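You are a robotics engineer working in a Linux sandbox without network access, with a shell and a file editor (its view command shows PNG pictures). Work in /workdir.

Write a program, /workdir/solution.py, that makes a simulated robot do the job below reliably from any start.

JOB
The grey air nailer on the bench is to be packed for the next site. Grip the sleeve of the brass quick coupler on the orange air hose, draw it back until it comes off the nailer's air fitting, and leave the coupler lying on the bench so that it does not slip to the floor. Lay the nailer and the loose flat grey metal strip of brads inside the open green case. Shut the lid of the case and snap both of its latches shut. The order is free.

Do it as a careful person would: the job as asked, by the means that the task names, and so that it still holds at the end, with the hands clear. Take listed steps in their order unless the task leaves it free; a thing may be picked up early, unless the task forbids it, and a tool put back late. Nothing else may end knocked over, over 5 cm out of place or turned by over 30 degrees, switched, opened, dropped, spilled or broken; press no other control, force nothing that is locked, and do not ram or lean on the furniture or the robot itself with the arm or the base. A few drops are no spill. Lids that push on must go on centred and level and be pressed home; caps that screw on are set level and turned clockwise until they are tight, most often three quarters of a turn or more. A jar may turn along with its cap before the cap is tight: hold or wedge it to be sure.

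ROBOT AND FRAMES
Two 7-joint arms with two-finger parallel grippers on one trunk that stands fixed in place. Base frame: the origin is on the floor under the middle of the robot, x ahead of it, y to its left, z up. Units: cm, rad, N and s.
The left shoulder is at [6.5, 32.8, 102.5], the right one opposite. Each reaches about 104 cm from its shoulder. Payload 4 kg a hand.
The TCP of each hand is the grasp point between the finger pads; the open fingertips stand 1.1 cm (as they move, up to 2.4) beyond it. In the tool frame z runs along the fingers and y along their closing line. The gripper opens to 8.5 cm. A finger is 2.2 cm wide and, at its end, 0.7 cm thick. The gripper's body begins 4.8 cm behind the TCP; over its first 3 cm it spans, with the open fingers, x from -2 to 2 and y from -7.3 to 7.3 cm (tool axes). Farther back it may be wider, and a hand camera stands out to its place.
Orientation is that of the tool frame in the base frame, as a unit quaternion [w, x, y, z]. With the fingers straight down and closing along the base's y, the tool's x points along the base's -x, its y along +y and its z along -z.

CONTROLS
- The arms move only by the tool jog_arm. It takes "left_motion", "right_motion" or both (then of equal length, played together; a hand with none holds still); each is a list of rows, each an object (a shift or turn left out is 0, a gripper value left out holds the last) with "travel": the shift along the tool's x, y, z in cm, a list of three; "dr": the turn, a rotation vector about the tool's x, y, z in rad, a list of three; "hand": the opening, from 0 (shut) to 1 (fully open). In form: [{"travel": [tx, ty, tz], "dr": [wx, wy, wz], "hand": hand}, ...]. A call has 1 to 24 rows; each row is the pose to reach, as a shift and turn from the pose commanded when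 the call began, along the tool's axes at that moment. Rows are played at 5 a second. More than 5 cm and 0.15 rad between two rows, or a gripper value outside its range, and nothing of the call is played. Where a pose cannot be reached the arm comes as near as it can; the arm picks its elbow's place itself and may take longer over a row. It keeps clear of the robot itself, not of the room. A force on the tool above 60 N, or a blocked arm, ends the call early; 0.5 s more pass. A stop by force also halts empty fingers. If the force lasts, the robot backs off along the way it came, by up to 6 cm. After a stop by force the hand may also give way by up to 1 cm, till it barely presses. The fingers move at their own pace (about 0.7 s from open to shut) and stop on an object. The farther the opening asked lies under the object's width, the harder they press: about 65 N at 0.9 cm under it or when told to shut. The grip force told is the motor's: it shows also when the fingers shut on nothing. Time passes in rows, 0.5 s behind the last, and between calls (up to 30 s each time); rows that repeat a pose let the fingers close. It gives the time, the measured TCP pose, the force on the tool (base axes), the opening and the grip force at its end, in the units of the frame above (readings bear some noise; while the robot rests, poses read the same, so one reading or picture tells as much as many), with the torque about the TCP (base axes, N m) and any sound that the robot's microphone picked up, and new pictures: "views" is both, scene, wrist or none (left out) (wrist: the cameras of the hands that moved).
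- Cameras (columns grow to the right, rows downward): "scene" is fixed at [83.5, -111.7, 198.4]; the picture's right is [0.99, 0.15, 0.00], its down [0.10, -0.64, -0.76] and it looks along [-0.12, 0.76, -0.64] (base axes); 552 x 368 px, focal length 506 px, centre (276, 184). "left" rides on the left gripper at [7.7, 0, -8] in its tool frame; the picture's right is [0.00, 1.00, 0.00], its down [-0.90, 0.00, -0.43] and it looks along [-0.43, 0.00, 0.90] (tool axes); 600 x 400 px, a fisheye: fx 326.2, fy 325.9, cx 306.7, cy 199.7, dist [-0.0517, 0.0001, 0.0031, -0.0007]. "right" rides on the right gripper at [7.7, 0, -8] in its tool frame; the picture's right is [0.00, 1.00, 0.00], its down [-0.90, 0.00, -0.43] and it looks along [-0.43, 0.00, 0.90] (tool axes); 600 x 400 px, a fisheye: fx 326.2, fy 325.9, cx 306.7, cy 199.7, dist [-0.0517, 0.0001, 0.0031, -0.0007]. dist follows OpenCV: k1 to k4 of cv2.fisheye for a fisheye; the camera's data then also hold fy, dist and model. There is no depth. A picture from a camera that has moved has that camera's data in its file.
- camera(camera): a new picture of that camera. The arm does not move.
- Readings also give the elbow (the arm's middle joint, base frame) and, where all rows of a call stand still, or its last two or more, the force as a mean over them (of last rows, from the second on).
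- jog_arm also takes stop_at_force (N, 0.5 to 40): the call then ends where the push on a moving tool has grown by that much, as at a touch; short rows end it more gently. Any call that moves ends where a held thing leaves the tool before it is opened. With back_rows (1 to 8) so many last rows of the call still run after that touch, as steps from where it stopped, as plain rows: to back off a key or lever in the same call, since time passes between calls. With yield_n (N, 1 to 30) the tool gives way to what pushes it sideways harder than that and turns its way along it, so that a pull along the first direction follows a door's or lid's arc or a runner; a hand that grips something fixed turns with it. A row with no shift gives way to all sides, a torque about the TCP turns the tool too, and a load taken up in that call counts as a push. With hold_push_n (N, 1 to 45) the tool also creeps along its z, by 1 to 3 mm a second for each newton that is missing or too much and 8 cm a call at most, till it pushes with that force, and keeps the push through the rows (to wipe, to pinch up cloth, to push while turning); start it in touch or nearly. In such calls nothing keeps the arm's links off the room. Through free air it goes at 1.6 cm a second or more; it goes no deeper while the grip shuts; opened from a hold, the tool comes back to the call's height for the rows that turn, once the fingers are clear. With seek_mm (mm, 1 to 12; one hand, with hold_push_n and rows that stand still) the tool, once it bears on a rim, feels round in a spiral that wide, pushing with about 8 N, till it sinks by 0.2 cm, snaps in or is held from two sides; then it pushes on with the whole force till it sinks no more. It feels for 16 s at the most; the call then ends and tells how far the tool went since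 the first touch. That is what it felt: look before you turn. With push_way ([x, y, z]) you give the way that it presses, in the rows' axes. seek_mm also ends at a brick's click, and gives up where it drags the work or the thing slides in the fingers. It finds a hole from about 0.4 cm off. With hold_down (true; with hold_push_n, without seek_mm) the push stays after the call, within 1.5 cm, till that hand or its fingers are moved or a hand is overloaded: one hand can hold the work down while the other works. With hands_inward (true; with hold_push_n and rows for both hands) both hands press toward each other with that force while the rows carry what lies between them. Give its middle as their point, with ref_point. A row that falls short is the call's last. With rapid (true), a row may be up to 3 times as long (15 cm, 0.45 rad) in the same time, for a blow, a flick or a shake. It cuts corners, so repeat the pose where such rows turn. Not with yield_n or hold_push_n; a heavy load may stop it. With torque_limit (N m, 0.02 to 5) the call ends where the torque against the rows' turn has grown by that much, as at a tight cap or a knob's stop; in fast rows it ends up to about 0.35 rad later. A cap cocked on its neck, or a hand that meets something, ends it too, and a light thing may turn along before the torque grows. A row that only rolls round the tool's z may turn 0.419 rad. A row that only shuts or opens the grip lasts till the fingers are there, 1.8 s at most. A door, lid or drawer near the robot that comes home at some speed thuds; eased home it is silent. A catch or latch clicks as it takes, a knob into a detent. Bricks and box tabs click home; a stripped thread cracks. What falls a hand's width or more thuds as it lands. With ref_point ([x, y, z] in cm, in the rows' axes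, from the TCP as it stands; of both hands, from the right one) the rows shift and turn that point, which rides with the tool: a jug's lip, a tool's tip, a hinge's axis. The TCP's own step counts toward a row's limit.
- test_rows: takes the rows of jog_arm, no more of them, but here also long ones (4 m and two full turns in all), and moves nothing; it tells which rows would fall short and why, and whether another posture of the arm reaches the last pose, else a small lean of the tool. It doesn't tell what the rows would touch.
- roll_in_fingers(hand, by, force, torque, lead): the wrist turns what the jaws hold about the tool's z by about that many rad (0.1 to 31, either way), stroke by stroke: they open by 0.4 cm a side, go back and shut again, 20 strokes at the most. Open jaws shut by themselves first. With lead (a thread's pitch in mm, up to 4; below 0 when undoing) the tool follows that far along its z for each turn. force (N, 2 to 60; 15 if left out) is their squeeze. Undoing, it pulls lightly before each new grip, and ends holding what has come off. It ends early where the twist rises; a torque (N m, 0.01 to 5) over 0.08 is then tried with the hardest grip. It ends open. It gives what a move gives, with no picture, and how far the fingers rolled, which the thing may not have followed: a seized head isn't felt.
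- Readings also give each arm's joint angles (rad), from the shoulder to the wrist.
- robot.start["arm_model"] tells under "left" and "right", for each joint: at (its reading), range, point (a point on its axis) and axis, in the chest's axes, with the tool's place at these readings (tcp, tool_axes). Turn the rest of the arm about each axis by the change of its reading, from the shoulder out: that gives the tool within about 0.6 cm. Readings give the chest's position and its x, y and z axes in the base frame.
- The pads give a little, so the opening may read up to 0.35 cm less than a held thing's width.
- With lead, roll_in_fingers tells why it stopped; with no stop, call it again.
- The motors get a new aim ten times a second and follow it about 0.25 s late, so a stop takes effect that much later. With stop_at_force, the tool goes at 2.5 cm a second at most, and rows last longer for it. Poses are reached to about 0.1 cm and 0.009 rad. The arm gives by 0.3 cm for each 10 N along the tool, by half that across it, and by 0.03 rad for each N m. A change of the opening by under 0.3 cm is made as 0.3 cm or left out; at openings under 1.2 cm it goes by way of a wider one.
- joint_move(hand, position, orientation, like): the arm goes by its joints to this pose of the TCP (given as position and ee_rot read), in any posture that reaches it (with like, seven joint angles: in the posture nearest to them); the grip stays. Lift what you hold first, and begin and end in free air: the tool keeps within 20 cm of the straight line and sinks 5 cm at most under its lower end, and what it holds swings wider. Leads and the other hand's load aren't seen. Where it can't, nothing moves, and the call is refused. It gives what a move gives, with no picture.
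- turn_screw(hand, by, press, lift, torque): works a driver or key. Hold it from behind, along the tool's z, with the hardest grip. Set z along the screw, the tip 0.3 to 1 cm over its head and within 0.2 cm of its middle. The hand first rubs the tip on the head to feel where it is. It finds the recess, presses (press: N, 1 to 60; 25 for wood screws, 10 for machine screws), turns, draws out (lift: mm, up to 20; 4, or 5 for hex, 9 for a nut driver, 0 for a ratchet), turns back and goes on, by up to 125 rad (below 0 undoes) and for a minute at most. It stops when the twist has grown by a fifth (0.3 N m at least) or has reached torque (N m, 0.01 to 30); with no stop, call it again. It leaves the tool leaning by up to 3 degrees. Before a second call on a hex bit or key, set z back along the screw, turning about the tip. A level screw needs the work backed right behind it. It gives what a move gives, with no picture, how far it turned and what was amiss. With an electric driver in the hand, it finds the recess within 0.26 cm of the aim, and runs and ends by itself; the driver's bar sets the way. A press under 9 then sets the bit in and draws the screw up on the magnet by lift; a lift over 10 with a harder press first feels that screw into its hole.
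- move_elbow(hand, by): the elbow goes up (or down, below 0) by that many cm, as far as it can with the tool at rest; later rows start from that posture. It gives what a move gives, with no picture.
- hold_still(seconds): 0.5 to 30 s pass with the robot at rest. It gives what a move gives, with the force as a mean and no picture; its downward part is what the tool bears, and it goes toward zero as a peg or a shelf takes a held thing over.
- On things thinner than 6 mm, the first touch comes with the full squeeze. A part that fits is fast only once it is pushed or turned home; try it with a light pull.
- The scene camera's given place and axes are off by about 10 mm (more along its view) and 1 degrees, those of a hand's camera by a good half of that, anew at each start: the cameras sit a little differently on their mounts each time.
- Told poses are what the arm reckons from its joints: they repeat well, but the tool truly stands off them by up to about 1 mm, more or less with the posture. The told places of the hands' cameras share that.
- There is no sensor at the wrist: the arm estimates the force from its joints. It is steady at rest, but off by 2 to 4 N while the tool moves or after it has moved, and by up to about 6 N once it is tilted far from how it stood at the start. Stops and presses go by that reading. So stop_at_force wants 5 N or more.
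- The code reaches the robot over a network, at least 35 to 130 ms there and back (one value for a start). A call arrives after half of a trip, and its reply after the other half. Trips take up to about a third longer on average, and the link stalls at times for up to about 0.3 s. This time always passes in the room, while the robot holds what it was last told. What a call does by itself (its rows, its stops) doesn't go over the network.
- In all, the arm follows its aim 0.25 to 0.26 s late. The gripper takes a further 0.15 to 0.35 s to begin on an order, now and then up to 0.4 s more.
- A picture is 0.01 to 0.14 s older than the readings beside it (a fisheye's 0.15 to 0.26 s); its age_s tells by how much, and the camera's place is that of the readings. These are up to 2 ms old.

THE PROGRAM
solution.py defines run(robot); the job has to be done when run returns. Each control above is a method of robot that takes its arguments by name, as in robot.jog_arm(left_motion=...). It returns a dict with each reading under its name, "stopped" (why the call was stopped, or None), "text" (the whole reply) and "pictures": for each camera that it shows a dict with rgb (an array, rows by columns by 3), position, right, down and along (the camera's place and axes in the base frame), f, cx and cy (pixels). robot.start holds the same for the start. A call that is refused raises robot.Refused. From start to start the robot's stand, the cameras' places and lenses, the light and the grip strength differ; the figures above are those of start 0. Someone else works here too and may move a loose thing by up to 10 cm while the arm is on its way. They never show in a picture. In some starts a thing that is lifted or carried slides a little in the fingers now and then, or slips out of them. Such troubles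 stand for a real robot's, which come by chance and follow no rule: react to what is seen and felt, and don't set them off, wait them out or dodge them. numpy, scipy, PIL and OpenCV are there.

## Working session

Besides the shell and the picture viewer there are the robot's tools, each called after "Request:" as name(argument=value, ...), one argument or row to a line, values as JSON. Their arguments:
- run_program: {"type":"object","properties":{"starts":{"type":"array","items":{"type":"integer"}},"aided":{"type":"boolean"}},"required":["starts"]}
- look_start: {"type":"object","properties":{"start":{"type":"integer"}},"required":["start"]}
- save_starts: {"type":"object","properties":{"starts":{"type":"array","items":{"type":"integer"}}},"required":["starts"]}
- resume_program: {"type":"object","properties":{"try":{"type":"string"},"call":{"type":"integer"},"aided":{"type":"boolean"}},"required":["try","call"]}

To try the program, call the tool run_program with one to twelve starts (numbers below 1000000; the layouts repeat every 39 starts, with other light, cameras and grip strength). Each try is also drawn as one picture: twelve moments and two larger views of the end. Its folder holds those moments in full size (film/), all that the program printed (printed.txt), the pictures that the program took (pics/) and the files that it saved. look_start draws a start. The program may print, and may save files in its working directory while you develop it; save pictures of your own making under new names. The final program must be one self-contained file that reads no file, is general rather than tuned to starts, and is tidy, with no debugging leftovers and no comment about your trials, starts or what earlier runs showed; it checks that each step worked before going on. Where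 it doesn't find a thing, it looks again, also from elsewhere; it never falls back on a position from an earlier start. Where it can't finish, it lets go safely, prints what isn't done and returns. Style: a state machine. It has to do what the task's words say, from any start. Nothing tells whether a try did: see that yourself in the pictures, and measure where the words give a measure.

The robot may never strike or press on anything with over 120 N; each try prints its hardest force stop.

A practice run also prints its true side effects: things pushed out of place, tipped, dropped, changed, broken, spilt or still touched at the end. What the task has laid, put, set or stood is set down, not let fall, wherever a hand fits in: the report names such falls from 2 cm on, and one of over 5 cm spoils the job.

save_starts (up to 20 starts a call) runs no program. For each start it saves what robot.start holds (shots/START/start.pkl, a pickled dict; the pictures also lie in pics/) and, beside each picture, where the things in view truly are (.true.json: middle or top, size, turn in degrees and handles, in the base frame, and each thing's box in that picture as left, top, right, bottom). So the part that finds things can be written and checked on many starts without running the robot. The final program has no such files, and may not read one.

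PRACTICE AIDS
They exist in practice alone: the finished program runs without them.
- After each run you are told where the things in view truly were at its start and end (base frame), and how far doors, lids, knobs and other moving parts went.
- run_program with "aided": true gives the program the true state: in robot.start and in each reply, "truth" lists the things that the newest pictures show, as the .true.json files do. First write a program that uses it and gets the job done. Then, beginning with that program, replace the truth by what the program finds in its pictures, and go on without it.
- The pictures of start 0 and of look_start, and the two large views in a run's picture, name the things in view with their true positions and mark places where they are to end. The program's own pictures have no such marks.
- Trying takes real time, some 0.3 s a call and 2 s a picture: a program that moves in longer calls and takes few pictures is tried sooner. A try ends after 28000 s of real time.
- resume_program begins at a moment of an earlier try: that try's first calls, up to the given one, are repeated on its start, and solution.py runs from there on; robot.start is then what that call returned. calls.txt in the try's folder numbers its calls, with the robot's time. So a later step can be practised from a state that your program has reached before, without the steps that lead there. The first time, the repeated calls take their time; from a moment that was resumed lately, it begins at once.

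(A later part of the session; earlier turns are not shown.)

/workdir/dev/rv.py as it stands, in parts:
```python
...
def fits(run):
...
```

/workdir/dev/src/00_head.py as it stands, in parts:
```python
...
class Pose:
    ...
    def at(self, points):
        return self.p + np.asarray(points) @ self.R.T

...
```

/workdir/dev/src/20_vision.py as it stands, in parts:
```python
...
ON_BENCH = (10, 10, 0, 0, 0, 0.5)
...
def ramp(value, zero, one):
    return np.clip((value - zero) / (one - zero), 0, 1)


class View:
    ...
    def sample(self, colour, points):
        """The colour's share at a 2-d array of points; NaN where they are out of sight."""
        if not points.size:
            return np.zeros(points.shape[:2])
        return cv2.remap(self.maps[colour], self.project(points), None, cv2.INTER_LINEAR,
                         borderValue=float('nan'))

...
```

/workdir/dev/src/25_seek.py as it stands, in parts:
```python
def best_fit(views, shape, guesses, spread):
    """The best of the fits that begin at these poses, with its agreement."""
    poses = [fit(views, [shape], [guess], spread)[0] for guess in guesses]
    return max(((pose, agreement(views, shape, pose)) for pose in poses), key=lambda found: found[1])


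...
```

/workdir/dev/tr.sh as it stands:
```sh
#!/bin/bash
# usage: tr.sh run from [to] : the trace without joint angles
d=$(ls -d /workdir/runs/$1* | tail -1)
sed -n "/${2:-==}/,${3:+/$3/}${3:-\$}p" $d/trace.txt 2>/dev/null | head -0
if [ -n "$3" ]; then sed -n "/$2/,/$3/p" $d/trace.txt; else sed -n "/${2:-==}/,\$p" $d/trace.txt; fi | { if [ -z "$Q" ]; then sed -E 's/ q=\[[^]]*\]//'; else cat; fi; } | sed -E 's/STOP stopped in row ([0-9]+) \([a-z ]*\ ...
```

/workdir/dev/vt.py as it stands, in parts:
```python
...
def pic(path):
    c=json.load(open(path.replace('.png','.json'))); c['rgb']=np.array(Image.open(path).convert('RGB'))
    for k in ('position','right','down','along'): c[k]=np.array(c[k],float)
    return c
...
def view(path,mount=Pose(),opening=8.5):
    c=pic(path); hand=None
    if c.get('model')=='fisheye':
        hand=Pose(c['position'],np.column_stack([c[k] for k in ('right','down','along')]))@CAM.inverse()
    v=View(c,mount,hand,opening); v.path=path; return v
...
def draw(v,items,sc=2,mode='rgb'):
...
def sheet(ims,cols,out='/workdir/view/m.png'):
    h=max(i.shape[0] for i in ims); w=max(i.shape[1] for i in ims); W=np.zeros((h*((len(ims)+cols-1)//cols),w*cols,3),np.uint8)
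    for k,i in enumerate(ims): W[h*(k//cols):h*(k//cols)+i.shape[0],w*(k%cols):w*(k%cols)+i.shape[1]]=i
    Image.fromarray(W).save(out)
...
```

```bash
cd /workdir; ls runs | tail -15; ls runs/025_start4; cat dev/rv.py dev/t6.py dev/summ2.py dev/ed.py; python3 dev/summ2.py 025 | head -80
```

```text
020_start0
021_start1
021_start2
022_start1
022_start3
022_start4
022_start5
023_start5
024_start1
025_start10
025_start4
025_start6
025_start7
025_start8
025_start9
calls.txt
film
film.png
pics
printed.txt
solution.py
trace.txt
"""replays the fits of a run: fits(run) gives (state, shape name, picture file, pose, score, opening)"""
exec(open('/workdir/dev/vt.py').read())
import re
def fits(run):
    d=glob.glob(f'/workdir/runs/{run}*')[0]; files=sorted(f for f in glob.glob(d+'/pics/*.png') if not f.split('/')[-1].startswith('000'))
    k=-1; st=''; w=8.5; out=[]; last={}; mounts={}
    L=open(d+'/trace.txt').read().splitlines()
    for l in L:
        m=re.match(r'\s+mount (\w+) \[(.*)\] \[(.*)\]',l)
        if m: mounts[m[1]]=Pose(np.array(m[2].split(),float),rotation(np.radians(np.array(m[3].split(),float))))
    for l in L:
        m=re.match(r'== (\w+)',l)
        if m: st=m[1]
        m=re.search(r' r p=.* w=(\S+)',l)
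        if m: w=float(m[1])
        m=re.search(r'picture (\w+)',l)
        if m: k+=1; last[m[1]]=(files[k],w)
        m=re.search(r'fit (\w+) n=(\d) score (\S+) \[([^]]*)\] yaw (\S+)',l)
        if m and 'right' in last: out.append((st,m[1],last['right'][0],Pose(np.array(m[4].split(),float),turn(UP,float(m[5]))),float(m[3]),last['right'][1],mounts.get('right',Pose())))
    return out
exec(open('/workdir/dev/rv.py').read())
ims=[]
for run,st,sh,i in (('025_start10','stow_strip','STRIP',1),('025_start6','stow_strip','STRIP',0),('025_start10','stow_nailer','NAILER',0),('025_start4','stow_nailer','NAILER',1)):
    _,_,f,po,sc,w,m=[x for x in fits(run) if x[:2]==(st,sh)][i]
    v=view(f,m,w); print(f,sc)
    ims+= [draw(v,[(globals()[sh],po)],1),draw(v,[(globals()[sh],po)],1,'grey')]
sheet(ims,2)
import sys,re,glob,collections
for pat in sys.argv[1:]:
  for d in sorted(glob.glob(f'/workdir/runs/{pat}*')):
    st='';sc=collections.OrderedDict();ev=[];pl={};clicks=[];last=''
    for l in open(d+'/trace.txt'):
        m=re.match(r'== (\w+)',l)
        if m: st=m[1]
        m=re.search(r'fit (\w+) n=(\d) score ([\d.]+)',l)
        if m: sc.setdefault(st[:7]+':'+m[1][:2],[]).append(m[3][1:] if m[3][0]=='0' else '1')
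        m=re.search(r'area \w+ [\d.]+ -> ([\d.]+)',l)
        if m: sc.setdefault('area',[]).append(m[1])
        m=re.search(r'plan \w+ \[(.*)\]',l)
        if m and m[1]: pl[st]=max(pl.get(st,0),min(float(x) for x in m[1].split(',')))
        if 'SETBACK' in l or 'thud' in l: ev.append(l.strip()[:110])
        if 'left the tool' in l and 'SETBACK' not in l: ev.append('LT:'+st)
        if 'click' in l and 'heard' in l:
            m=re.search(r'F=\[.*, (.*)\] w=(\S+) g=(\S+)',prev); clicks.append(m.groups() if m else None)
        if l.startswith('  [') and 'picture' not in l: prev,last=last,l
    print(d[14:],' '.join(f"{k}={'/'.join(v)}" for k,v in sc.items() if not k.startswith(('find_ed','shut_li','raise')))); print('   plan>8',{k:v for k,v in pl.items() if v>8},'clicks',clicks,ev)
class F:
    def __init__(s,p): s.p='/workdir/dev/'+p; s.s=open(s.p).read()
    def rep(s,a,b):
        assert s.s.count(a)==1,(a,s.s.count(a)); s.s=s.s.replace(a,b); open(s.p,'w').write(s.s)
    def between(s,a,b): i=s.s.index(a); return s.s[i:s.s.index(b,i)]
    def swap(s,a,b,new): s.rep(s.between(a,b),new)
head,models,vision,seek,arm,job,debug=[F(p) for p in ('src/00_head.py','src/10_models.py','src/20_vision.py','src/25_seek.py','src/30_arm.py','src/40_job.py','debug.py')]
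025_start10 survey:OP=.78/.86 survey:NA=.84/.59 survey:ST=.99 slide_s:ST=.88/1/.80/1/.82 stow_st:ST=.65/.47/.50 stow_st:OP=.85 grip_na:NA=.81/.47 area=0.8/9.3/9.8 stow_na:NA=.35/.40/.72 stow_na:OP=.78 snap_la:SH=.85/.82
   plan>8 {'shut_lid': 8.6, 'raise_latch': 9.8} clicks [('25.4', '4.47', '13.5'), ('15.0', '5.8', '6.9')] ['LT:slide_strip', 'LT:snap_latch', 'LT:snap_latch']
025_start4 survey:OP=.90/.66 survey:NA=.86/.48 survey:ST=1 slide_s:ST=.93/.98/1/1/.95 stow_st:ST=.93/.52/.52 stow_st:OP=.84 grip_na:NA=.81/.43 area=1.3/8.1/7.7 stow_na:NA=.48/.33/.71 stow_na:OP=.88 snap_la:SH=.80/.82
   plan>8 {'shut_lid': 8.4, 'raise_latch': 10.1} clicks [('16.7', '5.8', '7.2'), ('19.9', '5.2', '14.6')] ['LT:slide_strip', 'LT:snap_latch']
025_start6 survey:OP=.74/.65 survey:NA=.83/.52 survey:ST=.97 slide_s:ST=1/1/1/.93/.93 stow_st:ST=.42/.74 stow_st:OP=.72 grip_na:NA=.84/.50 area=0.5/9.8/9.2 stow_na:NA=.50/.64/.55/.57 stow_na:OP=.68 snap_la:SH=.84/.93
   plan>8 {} clicks [('15.7', '5.81', '6.2'), ('21.2', '4.81', '9.9')] []
025_start7 survey:OP=.87/.56 survey:NA=.91/.47 survey:ST=.99 slide_s:ST=.90/.98/.88/.93/.82 stow_st:ST=.75/.53/.55 stow_st:OP=.77 grip_na:NA=.83/.55 area=0.9/9.5/8.7 stow_na:NA=.72/.40/.68 stow_na:OP=.86 snap_la:SH=.76/.77
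   plan>8 {'shut_lid': 8.6, 'raise_latch': 10.3} clicks [('29.3', '4.68', '22.9'), ('25.2', '4.59', '17.2')] ['!! SETBACK grip_nailer joint_move was refused: it found no way there; nothing moved']
025_start8 survey:OP=.93/.51 survey:NA=.86/.44 survey:ST=1 slide_s:ST=1/1/1/1/.95 stow_st:ST=.90/.79 stow_st:OP=.85 grip_na:NA=.74/.40 area=1.1/8.0/7.4 stow_na:NA=.55/.50/.62 stow_na:OP=.88 snap_la:SH=.73/.79
   plan>8 {'grip_nailer': 8.9} clicks [('22.4', '4.76', '7.9'), ('15.9', '5.77', '4.6')] ['LT:snap_latch', 'LT:snap_latch', 'LT:snap_latch']
025_start9 survey:OP=.90/.69 survey:NA=.95/.59 survey:ST=.99 slide_s:ST=1/1/1/.95/.95 stow_st:ST=.75/.81 stow_st:OP=.74 grip_na:NA=.82/.43 area=0.2/9.0/8.3 stow_na:NA=.40/.40/.61 stow_na:OP=.83 snap_la:SH=.70/.84
   plan>8 {} clicks [('15.9', '5.71', '5.8'), ('26.0', '3.84', '23.3')] ['LT:snap_latch']
```

View /workdir/start0/pics/000_scene.png

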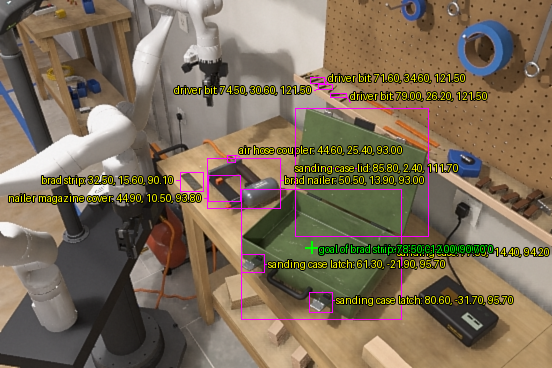

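```bash
cd /workdir; cat dev/vt.py; cat dev/pt.py | head -40; cat > dev/t7.py <<'EOF'
exec(open('/workdir/dev/rv.py').read())
ims=[]
for run,st,sh,i in (('025_start10','stow_strip','STRIP',1),('025_start4','stow_strip','STRIP',1),('025_start6','stow_strip','STRIP',0)):
    _,_,f,po,sc,w,m=[x for x in fits(run) if x[:2]==(st,sh)][i]
    v=view(f,m,w); print(f,sc)
    ims+= [draw(v,[(globals()[sh],po)],1),draw(v,[(globals()[sh],po)],1,'grey'),draw(v,[(globals()[sh],po)],1,'green')]
sheet(ims,3)
EOF
python3 dev/t7.py
```

```text
import glob,json,sys,time
exec(''.join(open(f).read() for f in sorted(glob.glob('/workdir/dev/src/[012]*.py'))))
from PIL import Image
np.set_printoptions(precision=2,suppress=True,linewidth=200)
def pic(path):
    c=json.load(open(path.replace('.png','.json'))); c['rgb']=np.array(Image.open(path).convert('RGB'))
    for k in ('position','right','down','along'): c[k]=np.array(c[k],float)
    return c
CAM=Pose((7.7,0,-8),np.column_stack([(0,1,0),unit(np.array([-.9026,0,-.4307])),unit(np.array([-.4307,0,.9026]))]))
def view(path,mount=Pose(),opening=8.5):
    c=pic(path); hand=None
    if c.get('model')=='fisheye':
        hand=Pose(c['position'],np.column_stack([c[k] for k in ('right','down','along')]))@CAM.inverse()
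    v=View(c,mount,hand,opening); v.path=path; return v
def yaw(p): return np.degrees(np.arctan2(p.x[1],p.x[0]))
def tcase(t):
    R=turn(UP,t['yaw']); return Pose(np.array([*t['centre'][:2],90])+15.88*R[:,1],R)
def tnailer(t):
    R=turn(UP,t['yaw']-90); return Pose(np.array(t['centre'])-4*R[:,1]+2.9*R[:,0],R)
def tstrip(t): return Pose([*t['centre'][:2],t['centre'][2]-0.1],turn(UP,t['yaw']))
def truth(s):
    T={t['name']:t for t in json.load(open(f'/workdir/shots/{s}/pics/000_scene.true.json'))['things']}
    return tcase(T['sanding case']),tnailer(T['brad nailer']),(tstrip(T['brad strip']) if 'brad strip' in T else None)
def draw(v,items,sc=2,mode='rgb'):
    im=v.lens['rgb'].copy() if mode=='rgb' else np.repeat((np.nan_to_num(v.maps[mode],nan=0.3)*255).astype(np.uint8)[...,None],3,2)
    if mode=='rgb': im[np.isnan(v.maps['grey'])]//=2
    im=cv2.resize(im,None,fx=sc,fy=sc,interpolation=cv2.INTER_CUBIC)
    for sh,po in items:
        P,sl,gap,con=v.edge_gaps(sh,po,1)
        for uv,g,c in zip(v.project(P),gap,con):
            cv2.circle(im,tuple(((uv+.5)*sc).astype(int)),1,(0,255,0) if abs(g)<1 and c>.3 else (255,0,0) if c>.3 and g>0 else (0,90,255) if c>.3 else (255,255,0),-1)
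    return im
def sheet(ims,cols,out='/workdir/view/m.png'):
    h=max(i.shape[0] for i in ims); w=max(i.shape[1] for i in ims); W=np.zeros((h*((len(ims)+cols-1)//cols),w*cols,3),np.uint8)
    for k,i in enumerate(ims): W[h*(k//cols):h*(k//cols)+i.shape[0],w*(k%cols):w*(k%cols)+i.shape[1]]=i
    Image.fromarray(W).save(out)
def mnt(v):
    m=v.told.inverse()@v.camera; return np.r_[m.p,np.degrees(Rotation.from_matrix(m.R).as_rotvec())]
import glob,json,sys,time,pickle
exec(''.join(open(f).read() for f in sorted(glob.glob('/workdir/dev/src/*.py'))))
np.set_printoptions(precision=2,suppress=True,linewidth=200)
class Fake:
    class Refused(Exception): pass
    def __init__(s,n): s.start=pickle.load(open(f'/workdir/shots/{n}/start.pkl','rb'))
def tcase(t):
    R=turn(UP,t['yaw']); return Pose(np.array([*t['centre'][:2],90])+15.88*R[:,1],R)
def tnailer(t):
    R=turn(UP,t['yaw']-90); return Pose(np.array(t['centre'])-4*R[:,1]+2.9*R[:,0],R)
def tstrip(t): return Pose([*t['centre'][:2],t['centre'][2]-0.1],turn(UP,t['yaw']))
def truth(s):
    T={t['name']:t for t in json.load(open(f'/workdir/shots/{s}/pics/000_scene.true.json'))['things']}
    return tcase(T['sanding case']),tnailer(T['brad nailer']),(tstrip(T['brad strip']) if 'brad strip' in T else None)
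def job(n,park=True):
    J=Job(Fake(n)); J.planner.case,J.nailer,J.strip=truth(n)
    if park: J.link.readings['left_joint angles']=[-0.05, -0.09, 0.52, 1.23, 0.05, 2.0, 0.94]
    return J
def wr(arm,pose): return norm(pose.back(arm.hand_length).p-arm.shoulder)
/workdir/runs/025_start10/pics/106_right.png 0.47
/workdir/runs/025_start4/pics/106_right.png 0.52
/workdir/runs/025_start6/pics/089_right.png 0.42
```

View /workdir/view/m.png

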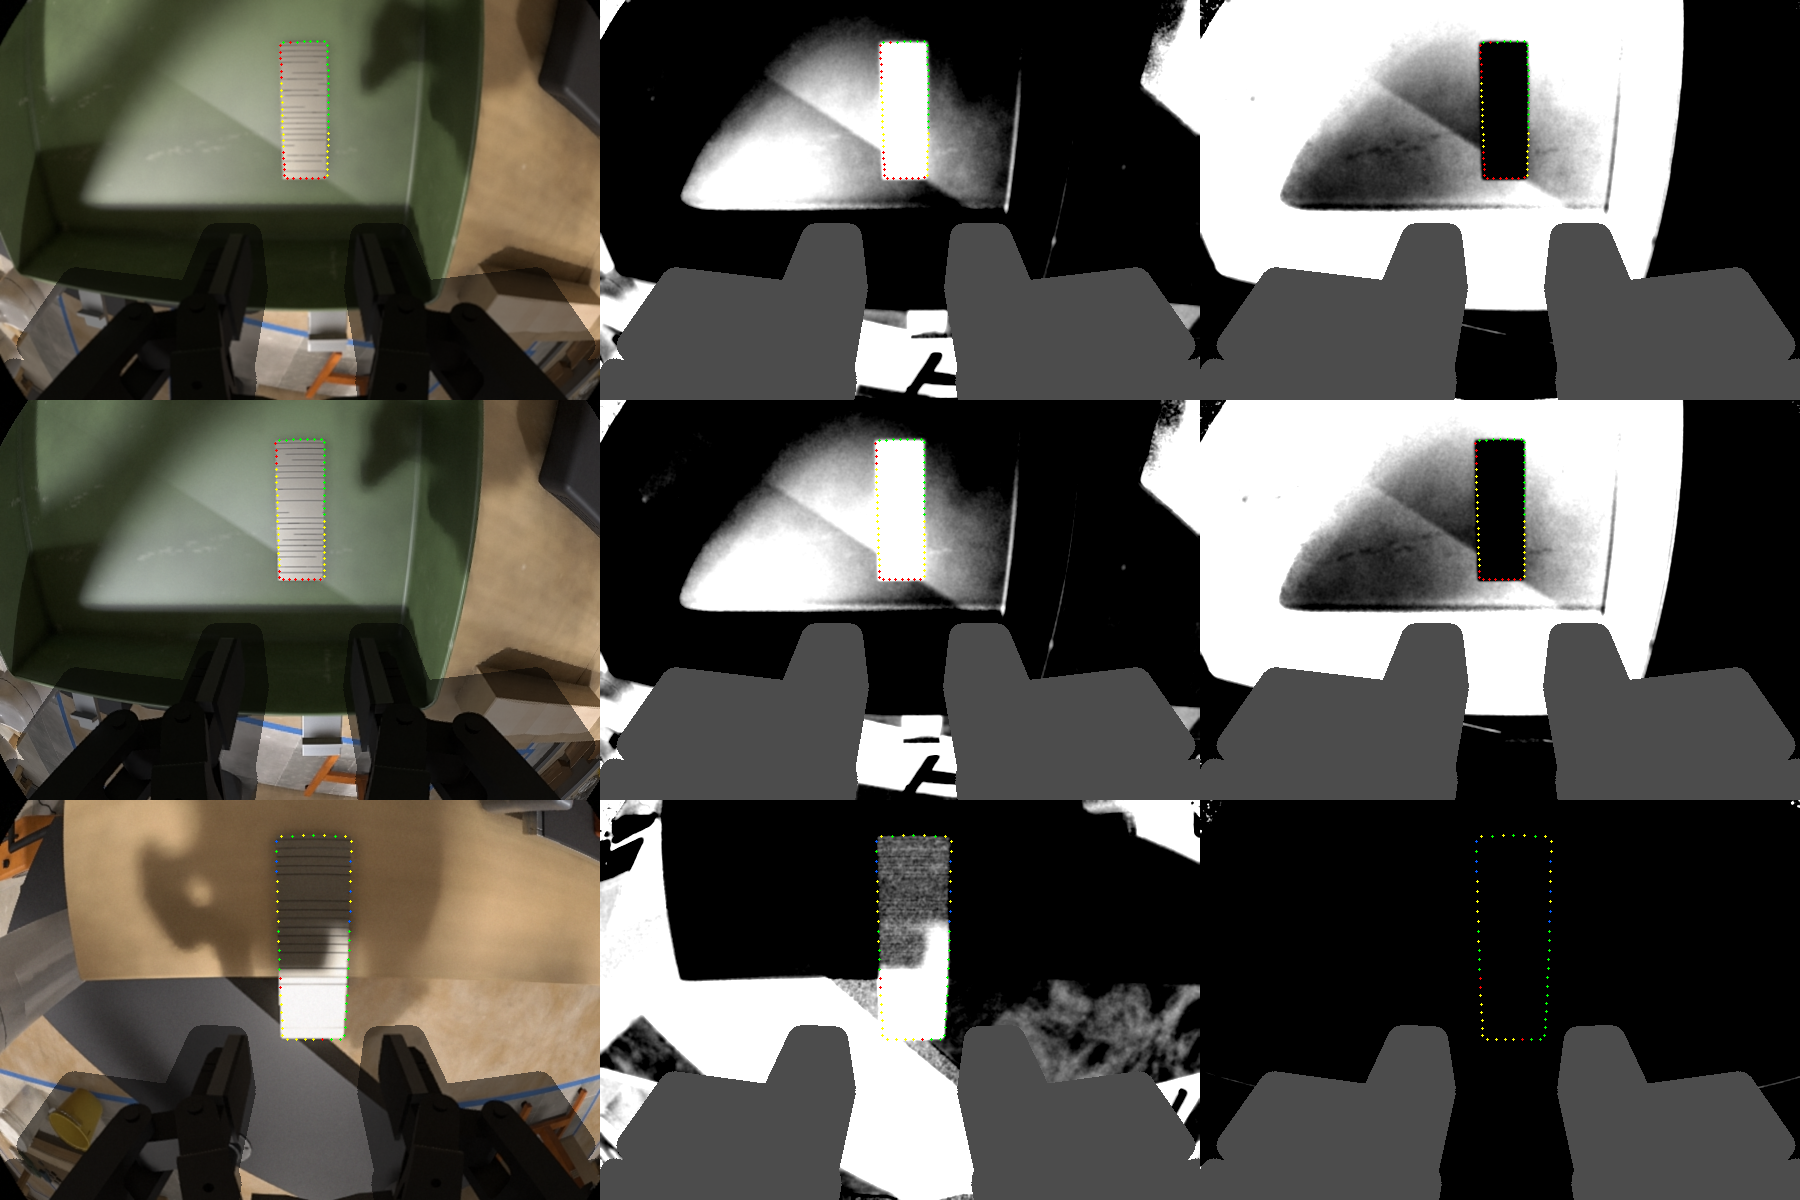

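```bash
cd /workdir; cat > dev/t8.py <<'EOF'
exec(open('/workdir/dev/rv.py').read())
for run in ['025_start%d'%k for k in (4,6,7,8,9,10)]+['022_start1','022_start3','022_start5','021_start2']:
    F=[x for x in fits(run) if x[1]=='STRIP' and x[0]=='stow_strip']
    for _,_,f,po,sc,w,m in F[:2]:
        v=view(f,m,w)
        rgb=np.asarray(v.lens['rgb'],np.float32)
        red, green, blue = np.log(cv2.GaussianBlur(rgb, (0, 0), 0.8) + 4).transpose(2, 0, 1)
        warm, yellow = red - green, green - blue
        leafy = yellow - 1.7 * warm
        woody = (np.abs(leafy) < 0.15) & (yellow > 0.15)
        wood = np.median(yellow[woody]) if woody.mean() > 0.03 else 0.27
        v.maps.update(y=yellow,w=warm,l=leafy,b=green)
        xs=np.linspace(-4.5,4.5,19)
        inn=po.at(np.array([[(x,y,0.18) for x in xs] for y in (-.8,0,.8)])); out=po.at(np.array([[(x,y,0) for x in xs] for y in (-2.3,2.3)]))
        def s(k,P): return np.nanpercentile(v.sample(k,P),(8,50,92))
        print(run[9:],sc,f'wood {wood:.2f}',' '.join(f'{k} {s(k,inn)}|{s(k,out)}' for k in 'ywl'))
EOF
python3 dev/t8.py
```

```text
4 0.93 wood 0.26 y [0.02 0.12 0.15]|[-0.05  0.29  0.33] w [0.01 0.09 0.11]|[-0.    0.2   0.22] l [-0.05 -0.03  0.  ]|[-0.06 -0.04 -0.02]
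4 0.52 wood 0.26 y [0.02 0.03 0.04]|[0.07 0.12 0.2 ] w [0.02 0.02 0.03]|[-0.11 -0.08 -0.06] l [-0.01 -0.01 -0.  ]|[0.16 0.26 0.39]
6 0.42 wood 0.28 y [0.   0.18 0.2 ]|[0.13 0.33 0.38] w [0.01 0.12 0.15]|[0.11 0.22 0.25] l [-0.06 -0.02 -0.  ]|[-0.08 -0.05 -0.02]
6 0.74 wood 0.25 y [0.08 0.14 0.21]|[0.29 0.36 0.42] w [0.05 0.09 0.13]|[-0.1  -0.09 -0.07] l [-0.03 -0.01  0.  ]|[0.44 0.5  0.57]
7 0.75 wood 0.28 y [0.08 0.17 0.21]|[-0.01  0.33  0.38] w [0.05 0.12 0.14]|[0.01 0.22 0.24] l [-0.06 -0.02  0.01]|[-0.06 -0.03 -0.01]
7 0.53 wood 0.30 y [0.07 0.08 0.09]|[0.11 0.17 0.24] w [0.04 0.04 0.05]|[-0.09 -0.06 -0.04] l [-0.01  0.    0.01]|[0.17 0.28 0.39]
8 0.9 wood 0.35 y [0.06 0.19 0.22]|[0.06 0.39 0.42] w [0.05 0.17 0.2 ]|[0.1  0.3  0.32] l [-0.13 -0.1  -0.03]|[-0.13 -0.12 -0.09]
8 0.79 wood 0.29 y [0.11 0.12 0.22]|[0.3  0.36 0.45] w [0.1  0.12 0.18]|[-0.03 -0.02 -0.  ] l [-0.09 -0.07 -0.06]|[0.31 0.41 0.47]
9 0.75 wood 0.25 y [0.   0.14 0.16]|[0.04 0.31 0.35] w [-0.    0.15  0.17]|[0.11 0.26 0.28] l [-0.13 -0.11  0.  ]|[-0.14 -0.13 -0.1 ]
9 0.81 wood 0.23 y [0.04 0.1  0.17]|[0.25 0.31 0.4 ] w [0.03 0.11 0.15]|[-0.06 -0.05 -0.04] l [-0.1  -0.08 -0.02]|[0.33 0.42 0.49]
10 0.65 wood 0.29 y [0.08 0.18 0.22]|[0.   0.36 0.39] w [0.05 0.13 0.15]|[0.03 0.23 0.25] l [-0.05 -0.03 -0.  ]|[-0.06 -0.04 -0.02]
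10 0.47 wood 0.31 y [0.08 0.08 0.09]|[0.12 0.19 0.27] w [0.05 0.05 0.06]|[-0.08 -0.05 -0.03] l [-0.01 -0.01  0.  ]|[0.18 0.28 0.41]
1 0.82 wood 0.27 y [0.   0.14 0.18]|[-0.01  0.33  0.36] w [-0.02  0.04  0.06]|[-0.05  0.16  0.18] l [0.03 0.08 0.1 ]|[0.04 0.07 0.09]
1 0.59 wood 0.31 y [0.06 0.07 0.08]|[0.11 0.17 0.25] w [-0.02 -0.02 -0.01]|[-0.15 -0.13 -0.1 ] l [0.09 0.1  0.11]|[0.28 0.38 0.52]
3 0.75 wood 0.28 y [-0.    0.12  0.19]|[0.1  0.31 0.36] w [0.   0.1  0.15]|[0.11 0.23 0.25] l [-0.08 -0.05 -0.  ]|[-0.1  -0.08 -0.06]
3 0.91 wood 0.25 y [0.07 0.11 0.17]|[0.27 0.32 0.38] w [0.06 0.1  0.12]|[-0.08 -0.07 -0.06] l [-0.05 -0.04 -0.03]|[0.39 0.46 0.51]
5 0.8 wood 0.26 y [-0.02  0.08  0.14]|[-0.04  0.27  0.31] w [-0.06  0.    0.05]|[-0.05  0.13  0.16] l [0.04 0.07 0.09]|[0.01 0.04 0.08]
5 0.9 wood 0.22 y [0.03 0.04 0.1 ]|[0.22 0.27 0.32] w [-0.03 -0.02  0.01]|[-0.19 -0.17 -0.15] l [0.06 0.08 0.1 ]|[0.47 0.57 0.62]
2 0.71 wood 0.29 y [0.   0.14 0.17]|[-0.    0.31  0.34] w [-0.    0.12  0.14]|[0.04 0.23 0.24] l [-0.09 -0.04  0.  ]|[-0.1  -0.08 -0.06]
2 0.9 wood 0.25 y [0.06 0.07 0.14]|[0.25 0.3  0.37] w [0.05 0.06 0.11]|[-0.09 -0.07 -0.06] l [-0.05 -0.04 -0.03]|[0.34 0.42 0.5 ]
```

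```bash
cd /workdir; cat > dev/t9.py <<'EOF'
exec(open('/workdir/dev/rv.py').read())
import collections,pickle,os
def variant(v,a,b,c,d):
    rgb=np.asarray(v.lens['rgb'],np.float32)
    red, green, blue = np.log(cv2.GaussianBlur(rgb, (0, 0), 0.8) + 4).transpose(2, 0, 1)
    warm, yellow = red - green, green - blue
    leafy = yellow - 1.7 * warm
    woody = (np.abs(leafy) < 0.15) & (yellow > 0.15)
    wood,cast = (np.median(yellow[woody]),np.median(leafy[woody])) if woody.mean() > 0.03 else (0.27,0)
    g=ramp(yellow,wood+a,wood+b)
    if c: g=g*ramp(leafy-cast,d,c)
    g[np.isnan(v.maps['green'])]=np.nan
    v.maps['grey']=g.astype(np.float32)
V=[(-.03,-.19,0,0),(-.03,-.19,.06,.22),(0,-.16,.06,.22),(0.03,-.16,.06,.22),(0.0,-.14,.08,.2),(0.02,-.2,.06,.22)]
R=collections.defaultdict(list)
for run in ['025_start%d'%k for k in (4,6,7,8,9,10)]+['022_start1','022_start3','022_start5','021_start2']:
    seen=set(); cnt=collections.Counter()
    for st,sh,f,po,sc,w,m in fits(run):
        if sh not in('STRIP','NAILER') or st=='survey' or (f,sh) in seen: continue
        seen.add((f,sh)); cnt[st,sh]+=1
        key=(st,sh,cnt[st,sh] if st!='slide_strip' else cnt[st,sh]%2)
        v=view(f,m,w); row=[]
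        for var in V:
            variant(v,*var)
            p,s=best_fit([v],globals()[sh],[po],ON_BENCH); row.append((s,norm(p.p-po.p)))
        R[key].append(row)
for k,r in R.items():
    r=np.array(r); print(k,len(r),'min',r[:,:,0].min(0),'mean',r[:,:,0].mean(0),'shift',r[:,:,1].max(0))
EOF
time python3 dev/t9.py
```

```text
('find_edge', 'STRIP', 1) 10 min [0.98 0.98 0.98 0.98 0.92 0.98] mean [0.99 0.99 0.99 1.   0.99 0.99] shift [0.01 0.01 0.02 0.04 0.03 0.03]
('slide_strip', 'STRIP', 1) 31 min [0.55 0.63 0.63 0.63 0.62 0.63] mean [0.89 0.9  0.91 0.9  0.88 0.92] shift [0.09 0.09 0.08 0.09 0.08 0.09]
('slide_strip', 'STRIP', 0) 21 min [0.8  0.8  0.76 0.71 0.71 0.84] mean [0.97 0.97 0.97 0.96 0.95 0.98] shift [0.06 0.06 0.05 0.05 0.06 0.04]
('stow_strip', 'STRIP', 1) 10 min [0.43 0.43 0.6  0.62 0.62 0.59] mean [0.6  0.6  0.68 0.69 0.68 0.69] shift [0.02 0.02 0.04 0.06 0.04 0.05]
('stow_strip', 'STRIP', 2) 10 min [0.47 0.72 0.83 0.84 0.83 0.83] mean [0.71 0.89 0.96 0.98 0.97 0.96] shift [0.01 0.11 0.11 0.11 0.11 0.11]
('grip_nailer', 'NAILER', 1) 10 min [0.73 0.73 0.76 0.71 0.7  0.79] mean [0.82 0.82 0.8  0.77 0.77 0.83] shift [0.02 0.02 0.04 0.05 0.04 0.04]
('grip_nailer', 'NAILER', 2) 10 min [0.4  0.4  0.33 0.35 0.34 0.35] mean [0.51 0.51 0.47 0.46 0.45 0.48] shift [0.02 0.03 0.06 0.07 0.06 0.04]
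('stow_nailer', 'NAILER', 1) 10 min [0.25 0.25 0.25 0.23 0.22 0.25] mean [0.35 0.36 0.37 0.35 0.36 0.35] shift [0.7  0.7  0.69 0.72 0.69 0.72]
('stow_nailer', 'NAILER', 2) 10 min [0.14 0.17 0.16 0.19 0.16 0.16] mean [0.34 0.35 0.35 0.35 0.35 0.35] shift [1.09 1.09 1.17 1.19 1.19 1.17]
('stow_nailer', 'NAILER', 3) 10 min [0.54 0.37 0.39 0.41 0.4  0.41] mean [0.63 0.52 0.54 0.56 0.55 0.54] shift [0.01 0.15 0.19 0.2  0.2  0.18]
real	0m13.298s
user	0m12.965s
sys	0m0.225s
```

```bash
cd /workdir; cat > dev/t7.py <<'EOF'
exec(open('/workdir/dev/rv.py').read())
ims=[]
for run in ('025_start10','025_start9'):
  for st,sh,i in (('grip_nailer','NAILER',1),('stow_nailer','NAILER',0),('stow_nailer','NAILER',1)):
    _,_,f,po,sc,w,m=[x for x in fits(run) if x[:2]==(st,sh)][i]
    v=view(f,m,w); print(f,sc)
    ims+= [draw(v,[(globals()[sh],po)] if st=='grip_nailer' else [],1)]
sheet(ims,3)
EOF
python3 dev/t7.py; Q=1 dev/tr.sh 025_start10 "== grip_nailer" "== shut_lid" | cut -c1-170
```

```text
/workdir/runs/025_start10/pics/118_right.png 0.47
/workdir/runs/025_start10/pics/137_right.png 0.35
/workdir/runs/025_start10/pics/141_right.png 0.4
/workdir/runs/025_start9/pics/117_right.png 0.43
/workdir/runs/025_start9/pics/137_right.png 0.4
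/workdir/runs/025_start9/pics/141_right.png 0.4
== grip_nailer after call 87 clock 152.7 cpu 10
  [88] joi 0 t=158.0 r p=[47.96, -46.09, 132.78] F=[-1.3, 2.0, -1.6] w=4.21 g=0.2 q=[0.19, -0.16, 0.46, 1.33, -0.02, 1.24, 0.05] 
  [89] joi 0 t=161.4 r p=[37.28, -39.58, 151.51] F=[-0.3, 1.5, 0.7] w=4.21 g=0.0 q=[0.17, -0.43, 0.77, 1.36, -0.92, 1.34, -0.48] 
  [90] joi 0 t=166.2 r p=[44.38, -20.24, 105.91] F=[-0.4, 1.4, -0.3] w=4.21 g=0.1 q=[0.32, 0.23, 0.01, 1.55, -0.01, 1.36, -1.88] 
    plan right [16.4, 6.9, 4.6, 5.8]
  [91] jog 2 t=167.7 r p=[44.38, -20.25, 105.92] F=[-0.5, 1.5, -0.3] w=6.21 g=0.0 q=[0.32, 0.23, 0.01, 1.55, -0.01, 1.36, -1.88] 
    fit NAILER n=1 score 0.81 [ 44.36 -17.86  93.01] yaw 90.4 tilt 0.0 err [-0.14  0.14  0.01] 0.4
  [94] jog 3 t=172.8 r p=[44.38, -20.32, 97.39] F=[-0.5, 1.6, -0.5] w=6.21 g=0.1 q=[0.33, 0.3, 0.01, 1.75, 0.0, 1.09, -1.88] 
  [95] jog 2 t=175.2 r p=[44.4, -20.31, 92.95] F=[0.8, 0.8, -0.9] w=6.21 g=0.2 q=[0.33, 0.36, 0.01, 1.82, 0.0, 0.96, -1.88] 
    fit NAILER n=1 score 0.47 [ 44.31 -17.85  93.01] yaw 90.6 tilt 0.0 err [-0.19  0.15  0.01] 0.6
  [98] jog 2 t=178.0 r p=[44.36, -20.31, 93.0] F=[0.5, 1.3, 1.9] w=3.6 g=59.2 q=[0.33, 0.36, 0.01, 1.82, 0.0, 0.96, -1.88] 
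      truth air hose coupler [44.3, -8.5, 93.0] -180.0 90
      truth brad nailer [40.4, -20.9, 93.0] -180.0 90
== uncouple after call 98 clock 178.0 cpu 10
  [99] joi 0 t=187.3 l p=[44.27, -2.63, 104.7] F=[0.4, 0.5, 1.6] w=8.53 g=0.0 q=[0.53, 0.35, 0.0, 1.52, -0.43, 1.08, -1.94] 
    plan left [2.9, 3.3]
  [100] jog 2 t=188.8 l p=[44.27, -5.52, 98.36] F=[-0.3, 0.5, 1.7] w=5.05 g=0.0 q=[0.6, 0.44, 0.02, 1.6, -0.47, 0.9, -1.9] 
      truth air hose coupler [44.3, -8.5, 93.0] -179.0 90
      truth brad nailer [40.4, -20.9, 93.0] -179.0 90
  [101] jog 2 t=191.3 l p=[44.17, -7.73, 93.87] F=[0.7, 0.2, 1.5] w=5.05 g=0.2 q=[0.62, 0.52, -0.0, 1.64, -0.5, 0.79, -1.88] 
  [102] jog 2 t=192.9 l p=[44.24, -7.66, 93.83] F=[1.6, -0.1, 2.3] w=2.15 g=59.1 q=[0.62, 0.52, -0.0, 1.63, -0.5, 0.79, -1.87] 
      truth air hose coupler [44.3, -8.5, 93.0] -180.0 90
      truth brad nailer [40.4, -20.9, 93.0] -180.0 90
  [103] jog 7 t=195.0 l p=[44.2, -4.76, 93.77] F=[0.6, 1.1, 1.4] w=2.15 g=58.8 q=[0.56, 0.48, -0.01, 1.69, -0.52, 0.78, -1.81] 
      >> ['heard: pop']
      truth air hose coupler [44.3, -5.6, 93.0] -180.0 90
      truth brad nailer [40.4, -21.0, 93.0] -180.0 90
  [104] jog 1 t=195.7 l p=[44.23, -3.67, 93.9] F=[1.0, 0.4, 1.3] w=2.15 g=58.7 q=[0.54, 0.47, -0.01, 1.71, -0.52, 0.78, -1.79] 
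      truth air hose coupler [44.3, -4.5, 93.1] -179.0 90
      truth brad nailer [40.4, -20.9, 93.0] -179.0 90
  [105] jog 1 t=197.2 l p=[44.29, -3.72, 92.66] F=[-0.4, 1.0, 3.3] w=2.15 g=58.5 q=[0.54, 0.49, -0.02, 1.73, -0.53, 0.75, -1.77] TOUCH 1
      truth air hose coupler [44.3, -4.6, 91.8] -179.0 90
  [106] jog 2 t=198.7 l p=[44.24, -3.62, 92.67] F=[0.4, 1.2, 1.8] w=4.47 g=0.1 q=[0.53, 0.49, -0.02, 1.73, -0.54, 0.76, -1.76] 
      truth air hose coupler [44.2, -4.6, 91.4] -180.0 82
      truth brad nailer [40.3, -20.9, 93.0] -179.0 90
  [107] jog 4 t=200.8 l p=[44.23, 1.3, 103.43] F=[1.4, 0.2, 1.4] w=4.47 g=0.1 q=[0.47, 0.32, 0.03, 1.61, -0.47, 1.06, -1.82] 
      truth brad nailer [40.4, -20.9, 93.0] -179.0 90
      truth brad nailer [40.3, -20.9, 93.0] -179.0 90
    area brass 2 -> 0.8
    area brass 7 -> 9.3
  [110] joi 0 t=205.8 l p=[23.6, 43.26, 124.45] F=[-0.6, -0.3, 1.4] w=4.47 g=0.1 q=[-0.44, -0.52, 0.03, 1.65, 0.03, 1.58, -1.07] 
      truth brad nailer [40.4, -20.9, 93.0] -179.0 90
    plan left [3.5, 3.7, 3.3]
== stow_nailer after call 110 clock 205.8 cpu 11
  [111] jog 2 t=206.8 r p=[44.37, -20.22, 95.43] F=[0.4, 2.7, -10.9] w=3.57 g=58.0 q=[0.32, 0.31, 0.01, 1.79, -0.02, 1.02, -1.86] 
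      truth brad nailer [40.4, -20.8, 95.6] -180.0 89
      truth brad nailer [40.4, -20.8, 95.6] -180.0 90
    fit NAILER n=1 score 0.35 [ 44.38 -17.77  96.34] yaw 90.4 tilt 4.3 err [-0.02  0.13  0.74] 0.4
  [114] jog 10 t=210.6 r p=[34.83, -27.17, 104.38] F=[-0.6, 1.8, -12.6] w=3.57 g=59.3 q=[0.22, -0.01, 0.02, 1.88, -0.0, 1.28, -1.46] 
      truth brad nailer [31.2, -28.9, 104.6] -162.0 90
      truth brad nailer [31.3, -29.0, 104.7] -162.0 90
    fit NAILER n=1 score 0.40 [ 34.15 -24.81 104.44] yaw 108.2 tilt 0.6 err [-0.06  0.2  -0.26] 0.2
    fit OPEN_CASE n=1 score 0.78 [ 54.85 -54.85  89.89] yaw -71.9 tilt 0.0 err [ 0.25  0.04 -0.11] 0.1
  [119] jog 11 t=215.7 r p=[43.37, -53.12, 104.31] F=[-0.6, 1.8, -10.5] w=3.57 g=59.4 q=[-0.25, 0.29, 0.33, 1.54, -0.09, 1.33, -0.67] 
      truth brad nailer [39.8, -54.9, 104.6] -162.0 90
  [120] jog 2 t=219.1 r p=[43.44, -53.07, 97.28] F=[-1.5, 1.7, -11.6] w=3.57 g=59.0 q=[-0.26, 0.35, 0.32, 1.7, -0.11, 1.12, -0.65] 
      truth brad nailer [39.8, -54.9, 97.5] -162.0 90
  [121] jog 2 t=221.8 r p=[43.48, -53.07, 93.14] F=[-0.5, 0.4, -10.4] w=3.57 g=58.7 q=[-0.26, 0.39, 0.31, 1.77, -0.13, 0.99, -0.63] TOUCH 2
      truth brad nailer [39.9, -54.9, 93.4] -162.0 90
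  [122] jog 2 t=223.3 r p=[43.47, -53.07, 93.17] F=[-0.8, 0.1, -0.8] w=4.99 g=0.0 q=[-0.27, 0.39, 0.31, 1.77, -0.14, 0.99, -0.62] 
  [123] jog 5 t=224.9 r p=[43.36, -53.06, 107.16] F=[0.5, 0.6, -1.0] w=4.99 g=0.0 q=[-0.25, 0.26, 0.33, 1.47, -0.09, 1.4, -0.67] 
    fit NAILER n=1 score 0.72 [ 42.53 -50.71  93.29] yaw 108.5 tilt 0.0 err [-0.27  0.19 -0.11] 0.5
== shut_lid after call 125 clock 225.9 cpu 11
```

View /workdir/view/m.png

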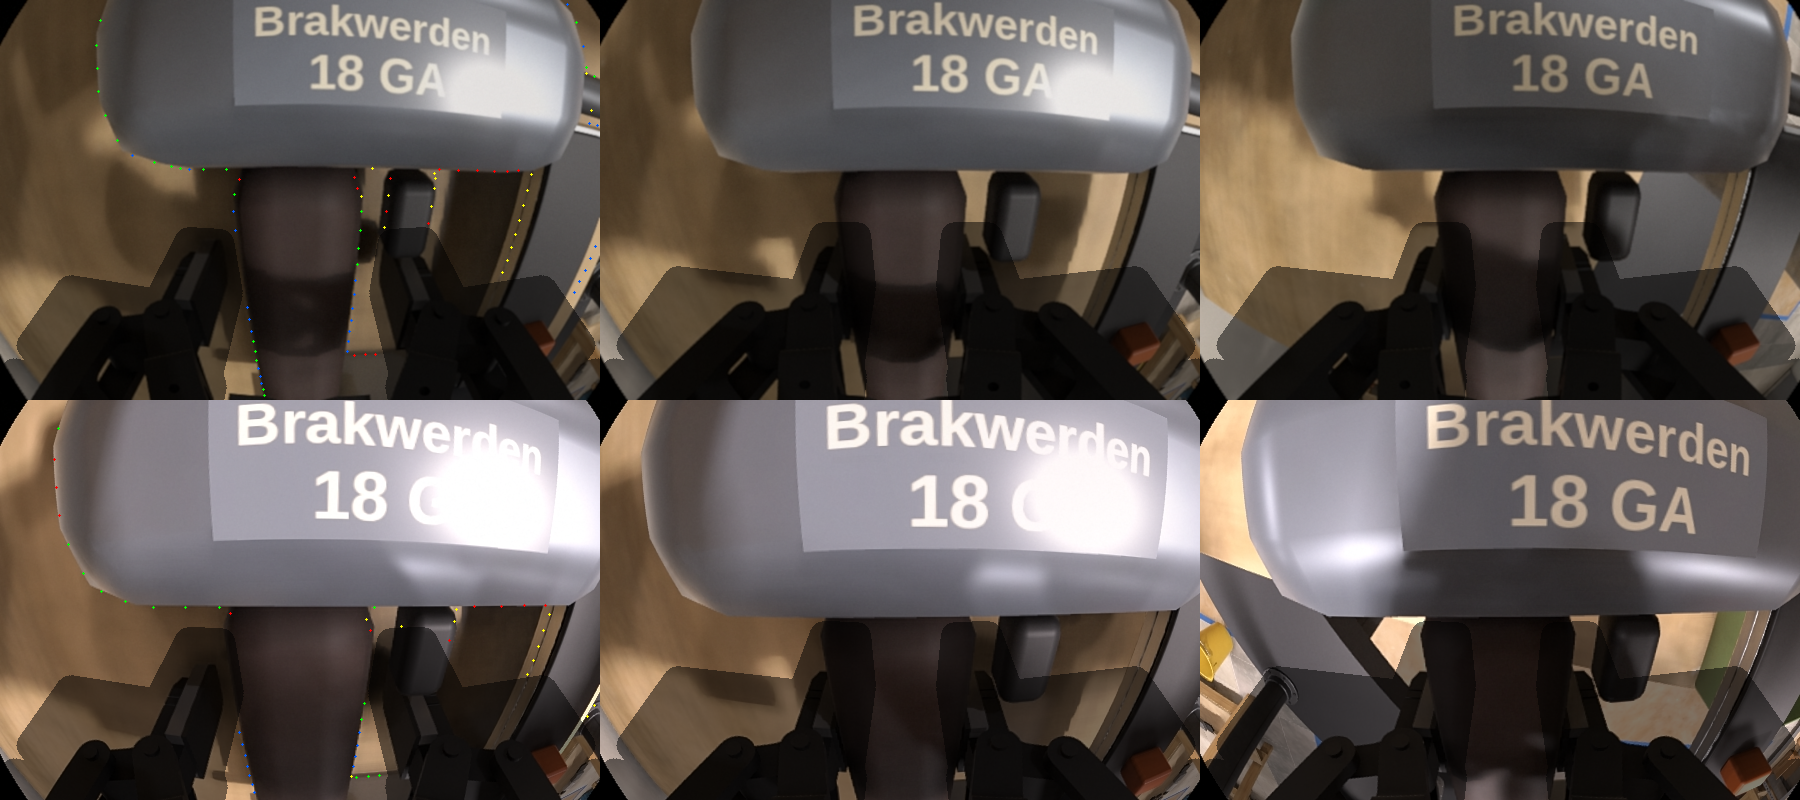

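```bash
cd /workdir; cat > dev/t10.py <<'EOF'
exec(open('/workdir/dev/rv.py').read())
def detail(rgb):
    g=np.log(np.asarray(rgb,np.float32).mean(2)+10)
    return np.tanh(10*(cv2.GaussianBlur(g,(0,0),2)-cv2.GaussianBlur(g,(0,0),6)))
def drift(a,b):
    patch=detail(a)[30:230,220:460]
    r=cv2.matchTemplate(detail(b),patch,cv2.TM_CCOEFF_NORMED)
    _,s,_,(x,y)=cv2.minMaxLoc(r)
    return round(s,2),x-220,y-30
for run in ['025_start%d'%k for k in (4,6,7,8,9,10)]+['022_start1','022_start3','022_start5','021_start2']:
    F=fits(run)
    a=[x for x in F if x[:2]==('grip_nailer','NAILER')][-1][2]
    bs=[x[2] for x in F if x[:2]==('stow_nailer','NAILER')][:2]
    A=pic(a)['rgb']; out=[drift(A,pic(b)['rgb']) for b in bs]
    B=pic(bs[1])['rgb']
    for sc,dy in ((0.95,8),(0.9,16),(0.82,30)):
        M=np.array([[sc,0,306*(1-sc)],[0,sc,200*(1-sc)-dy]]); out.append(drift(A,cv2.warpAffine(B,M,(600,400))))
    print(run,out)
EOF
python3 dev/t10.py
```

```text
025_start4 [(0.73, 5, 5), (0.72, 5, 5), (0.67, 2, 1), (0.36, -3, -2), (0.23, 47, 162)]
025_start6 [(0.8, 6, 3), (0.61, 7, 3), (0.51, 3, 0), (0.24, -2, -4), (0.24, -7, 158)]
025_start7 [(0.77, 5, 5), (0.73, 5, 5), (0.73, 2, 1), (0.33, -2, -4), (0.23, 54, 140)]
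025_start8 [(0.69, 12, 5), (0.52, 13, 5), (0.6, 9, 1), (0.34, 6, -1), (0.31, -34, 162)]
025_start9 [(0.63, 0, 9), (0.51, 0, 9), (0.74, -4, 2), (0.46, -7, -2), (0.22, 40, 128)]
025_start10 [(0.71, 4, 2), (0.66, 5, 2), (0.74, 1, -1), (0.43, -4, -5), (0.24, -11, -20)]
022_start1 [(0.67, 7, 3), (0.64, 7, 3), (0.59, 4, 0), (0.33, -3, -5), (0.21, -8, -20)]
022_start3 [(0.61, 0, 8), (0.47, 1, 8), (0.72, -3, 2), (0.47, -7, -2), (0.22, 56, 134)]
022_start5 [(0.64, 2, 11), (0.39, 2, 11), (0.57, -2, 5), (0.42, -6, 2), (0.31, 84, 155)]
021_start2 [(0.56, 8, 11), (0.42, 8, 11), (0.66, 3, 3), (0.52, -2, -1), (0.3, -93, 122)]
```

```bash
cd /workdir; cat > dev/t7.py <<'EOF'
exec(open('/workdir/dev/rv.py').read())
ims=[]
for run in ('025_start10','025_start9','025_start8'):
    f=[x for x in fits(run) if x[:2]==('stow_nailer','NAILER')][1][2]
    files=sorted(glob.glob(f'/workdir/runs/{run}/pics/*.png')); g=files[files.index(f)+1]; print(g)
    v=view(g); ims+=[draw(v,[],2)[150:650,150:850],draw(v,[],2,'grey')[150:650,150:850]]
sheet(ims,2)
EOF
python3 dev/t7.py
```

```text
/workdir/runs/025_start10/pics/143_scene.png
/workdir/runs/025_start9/pics/144_scene.png
/workdir/runs/025_start8/pics/145_scene.png
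```

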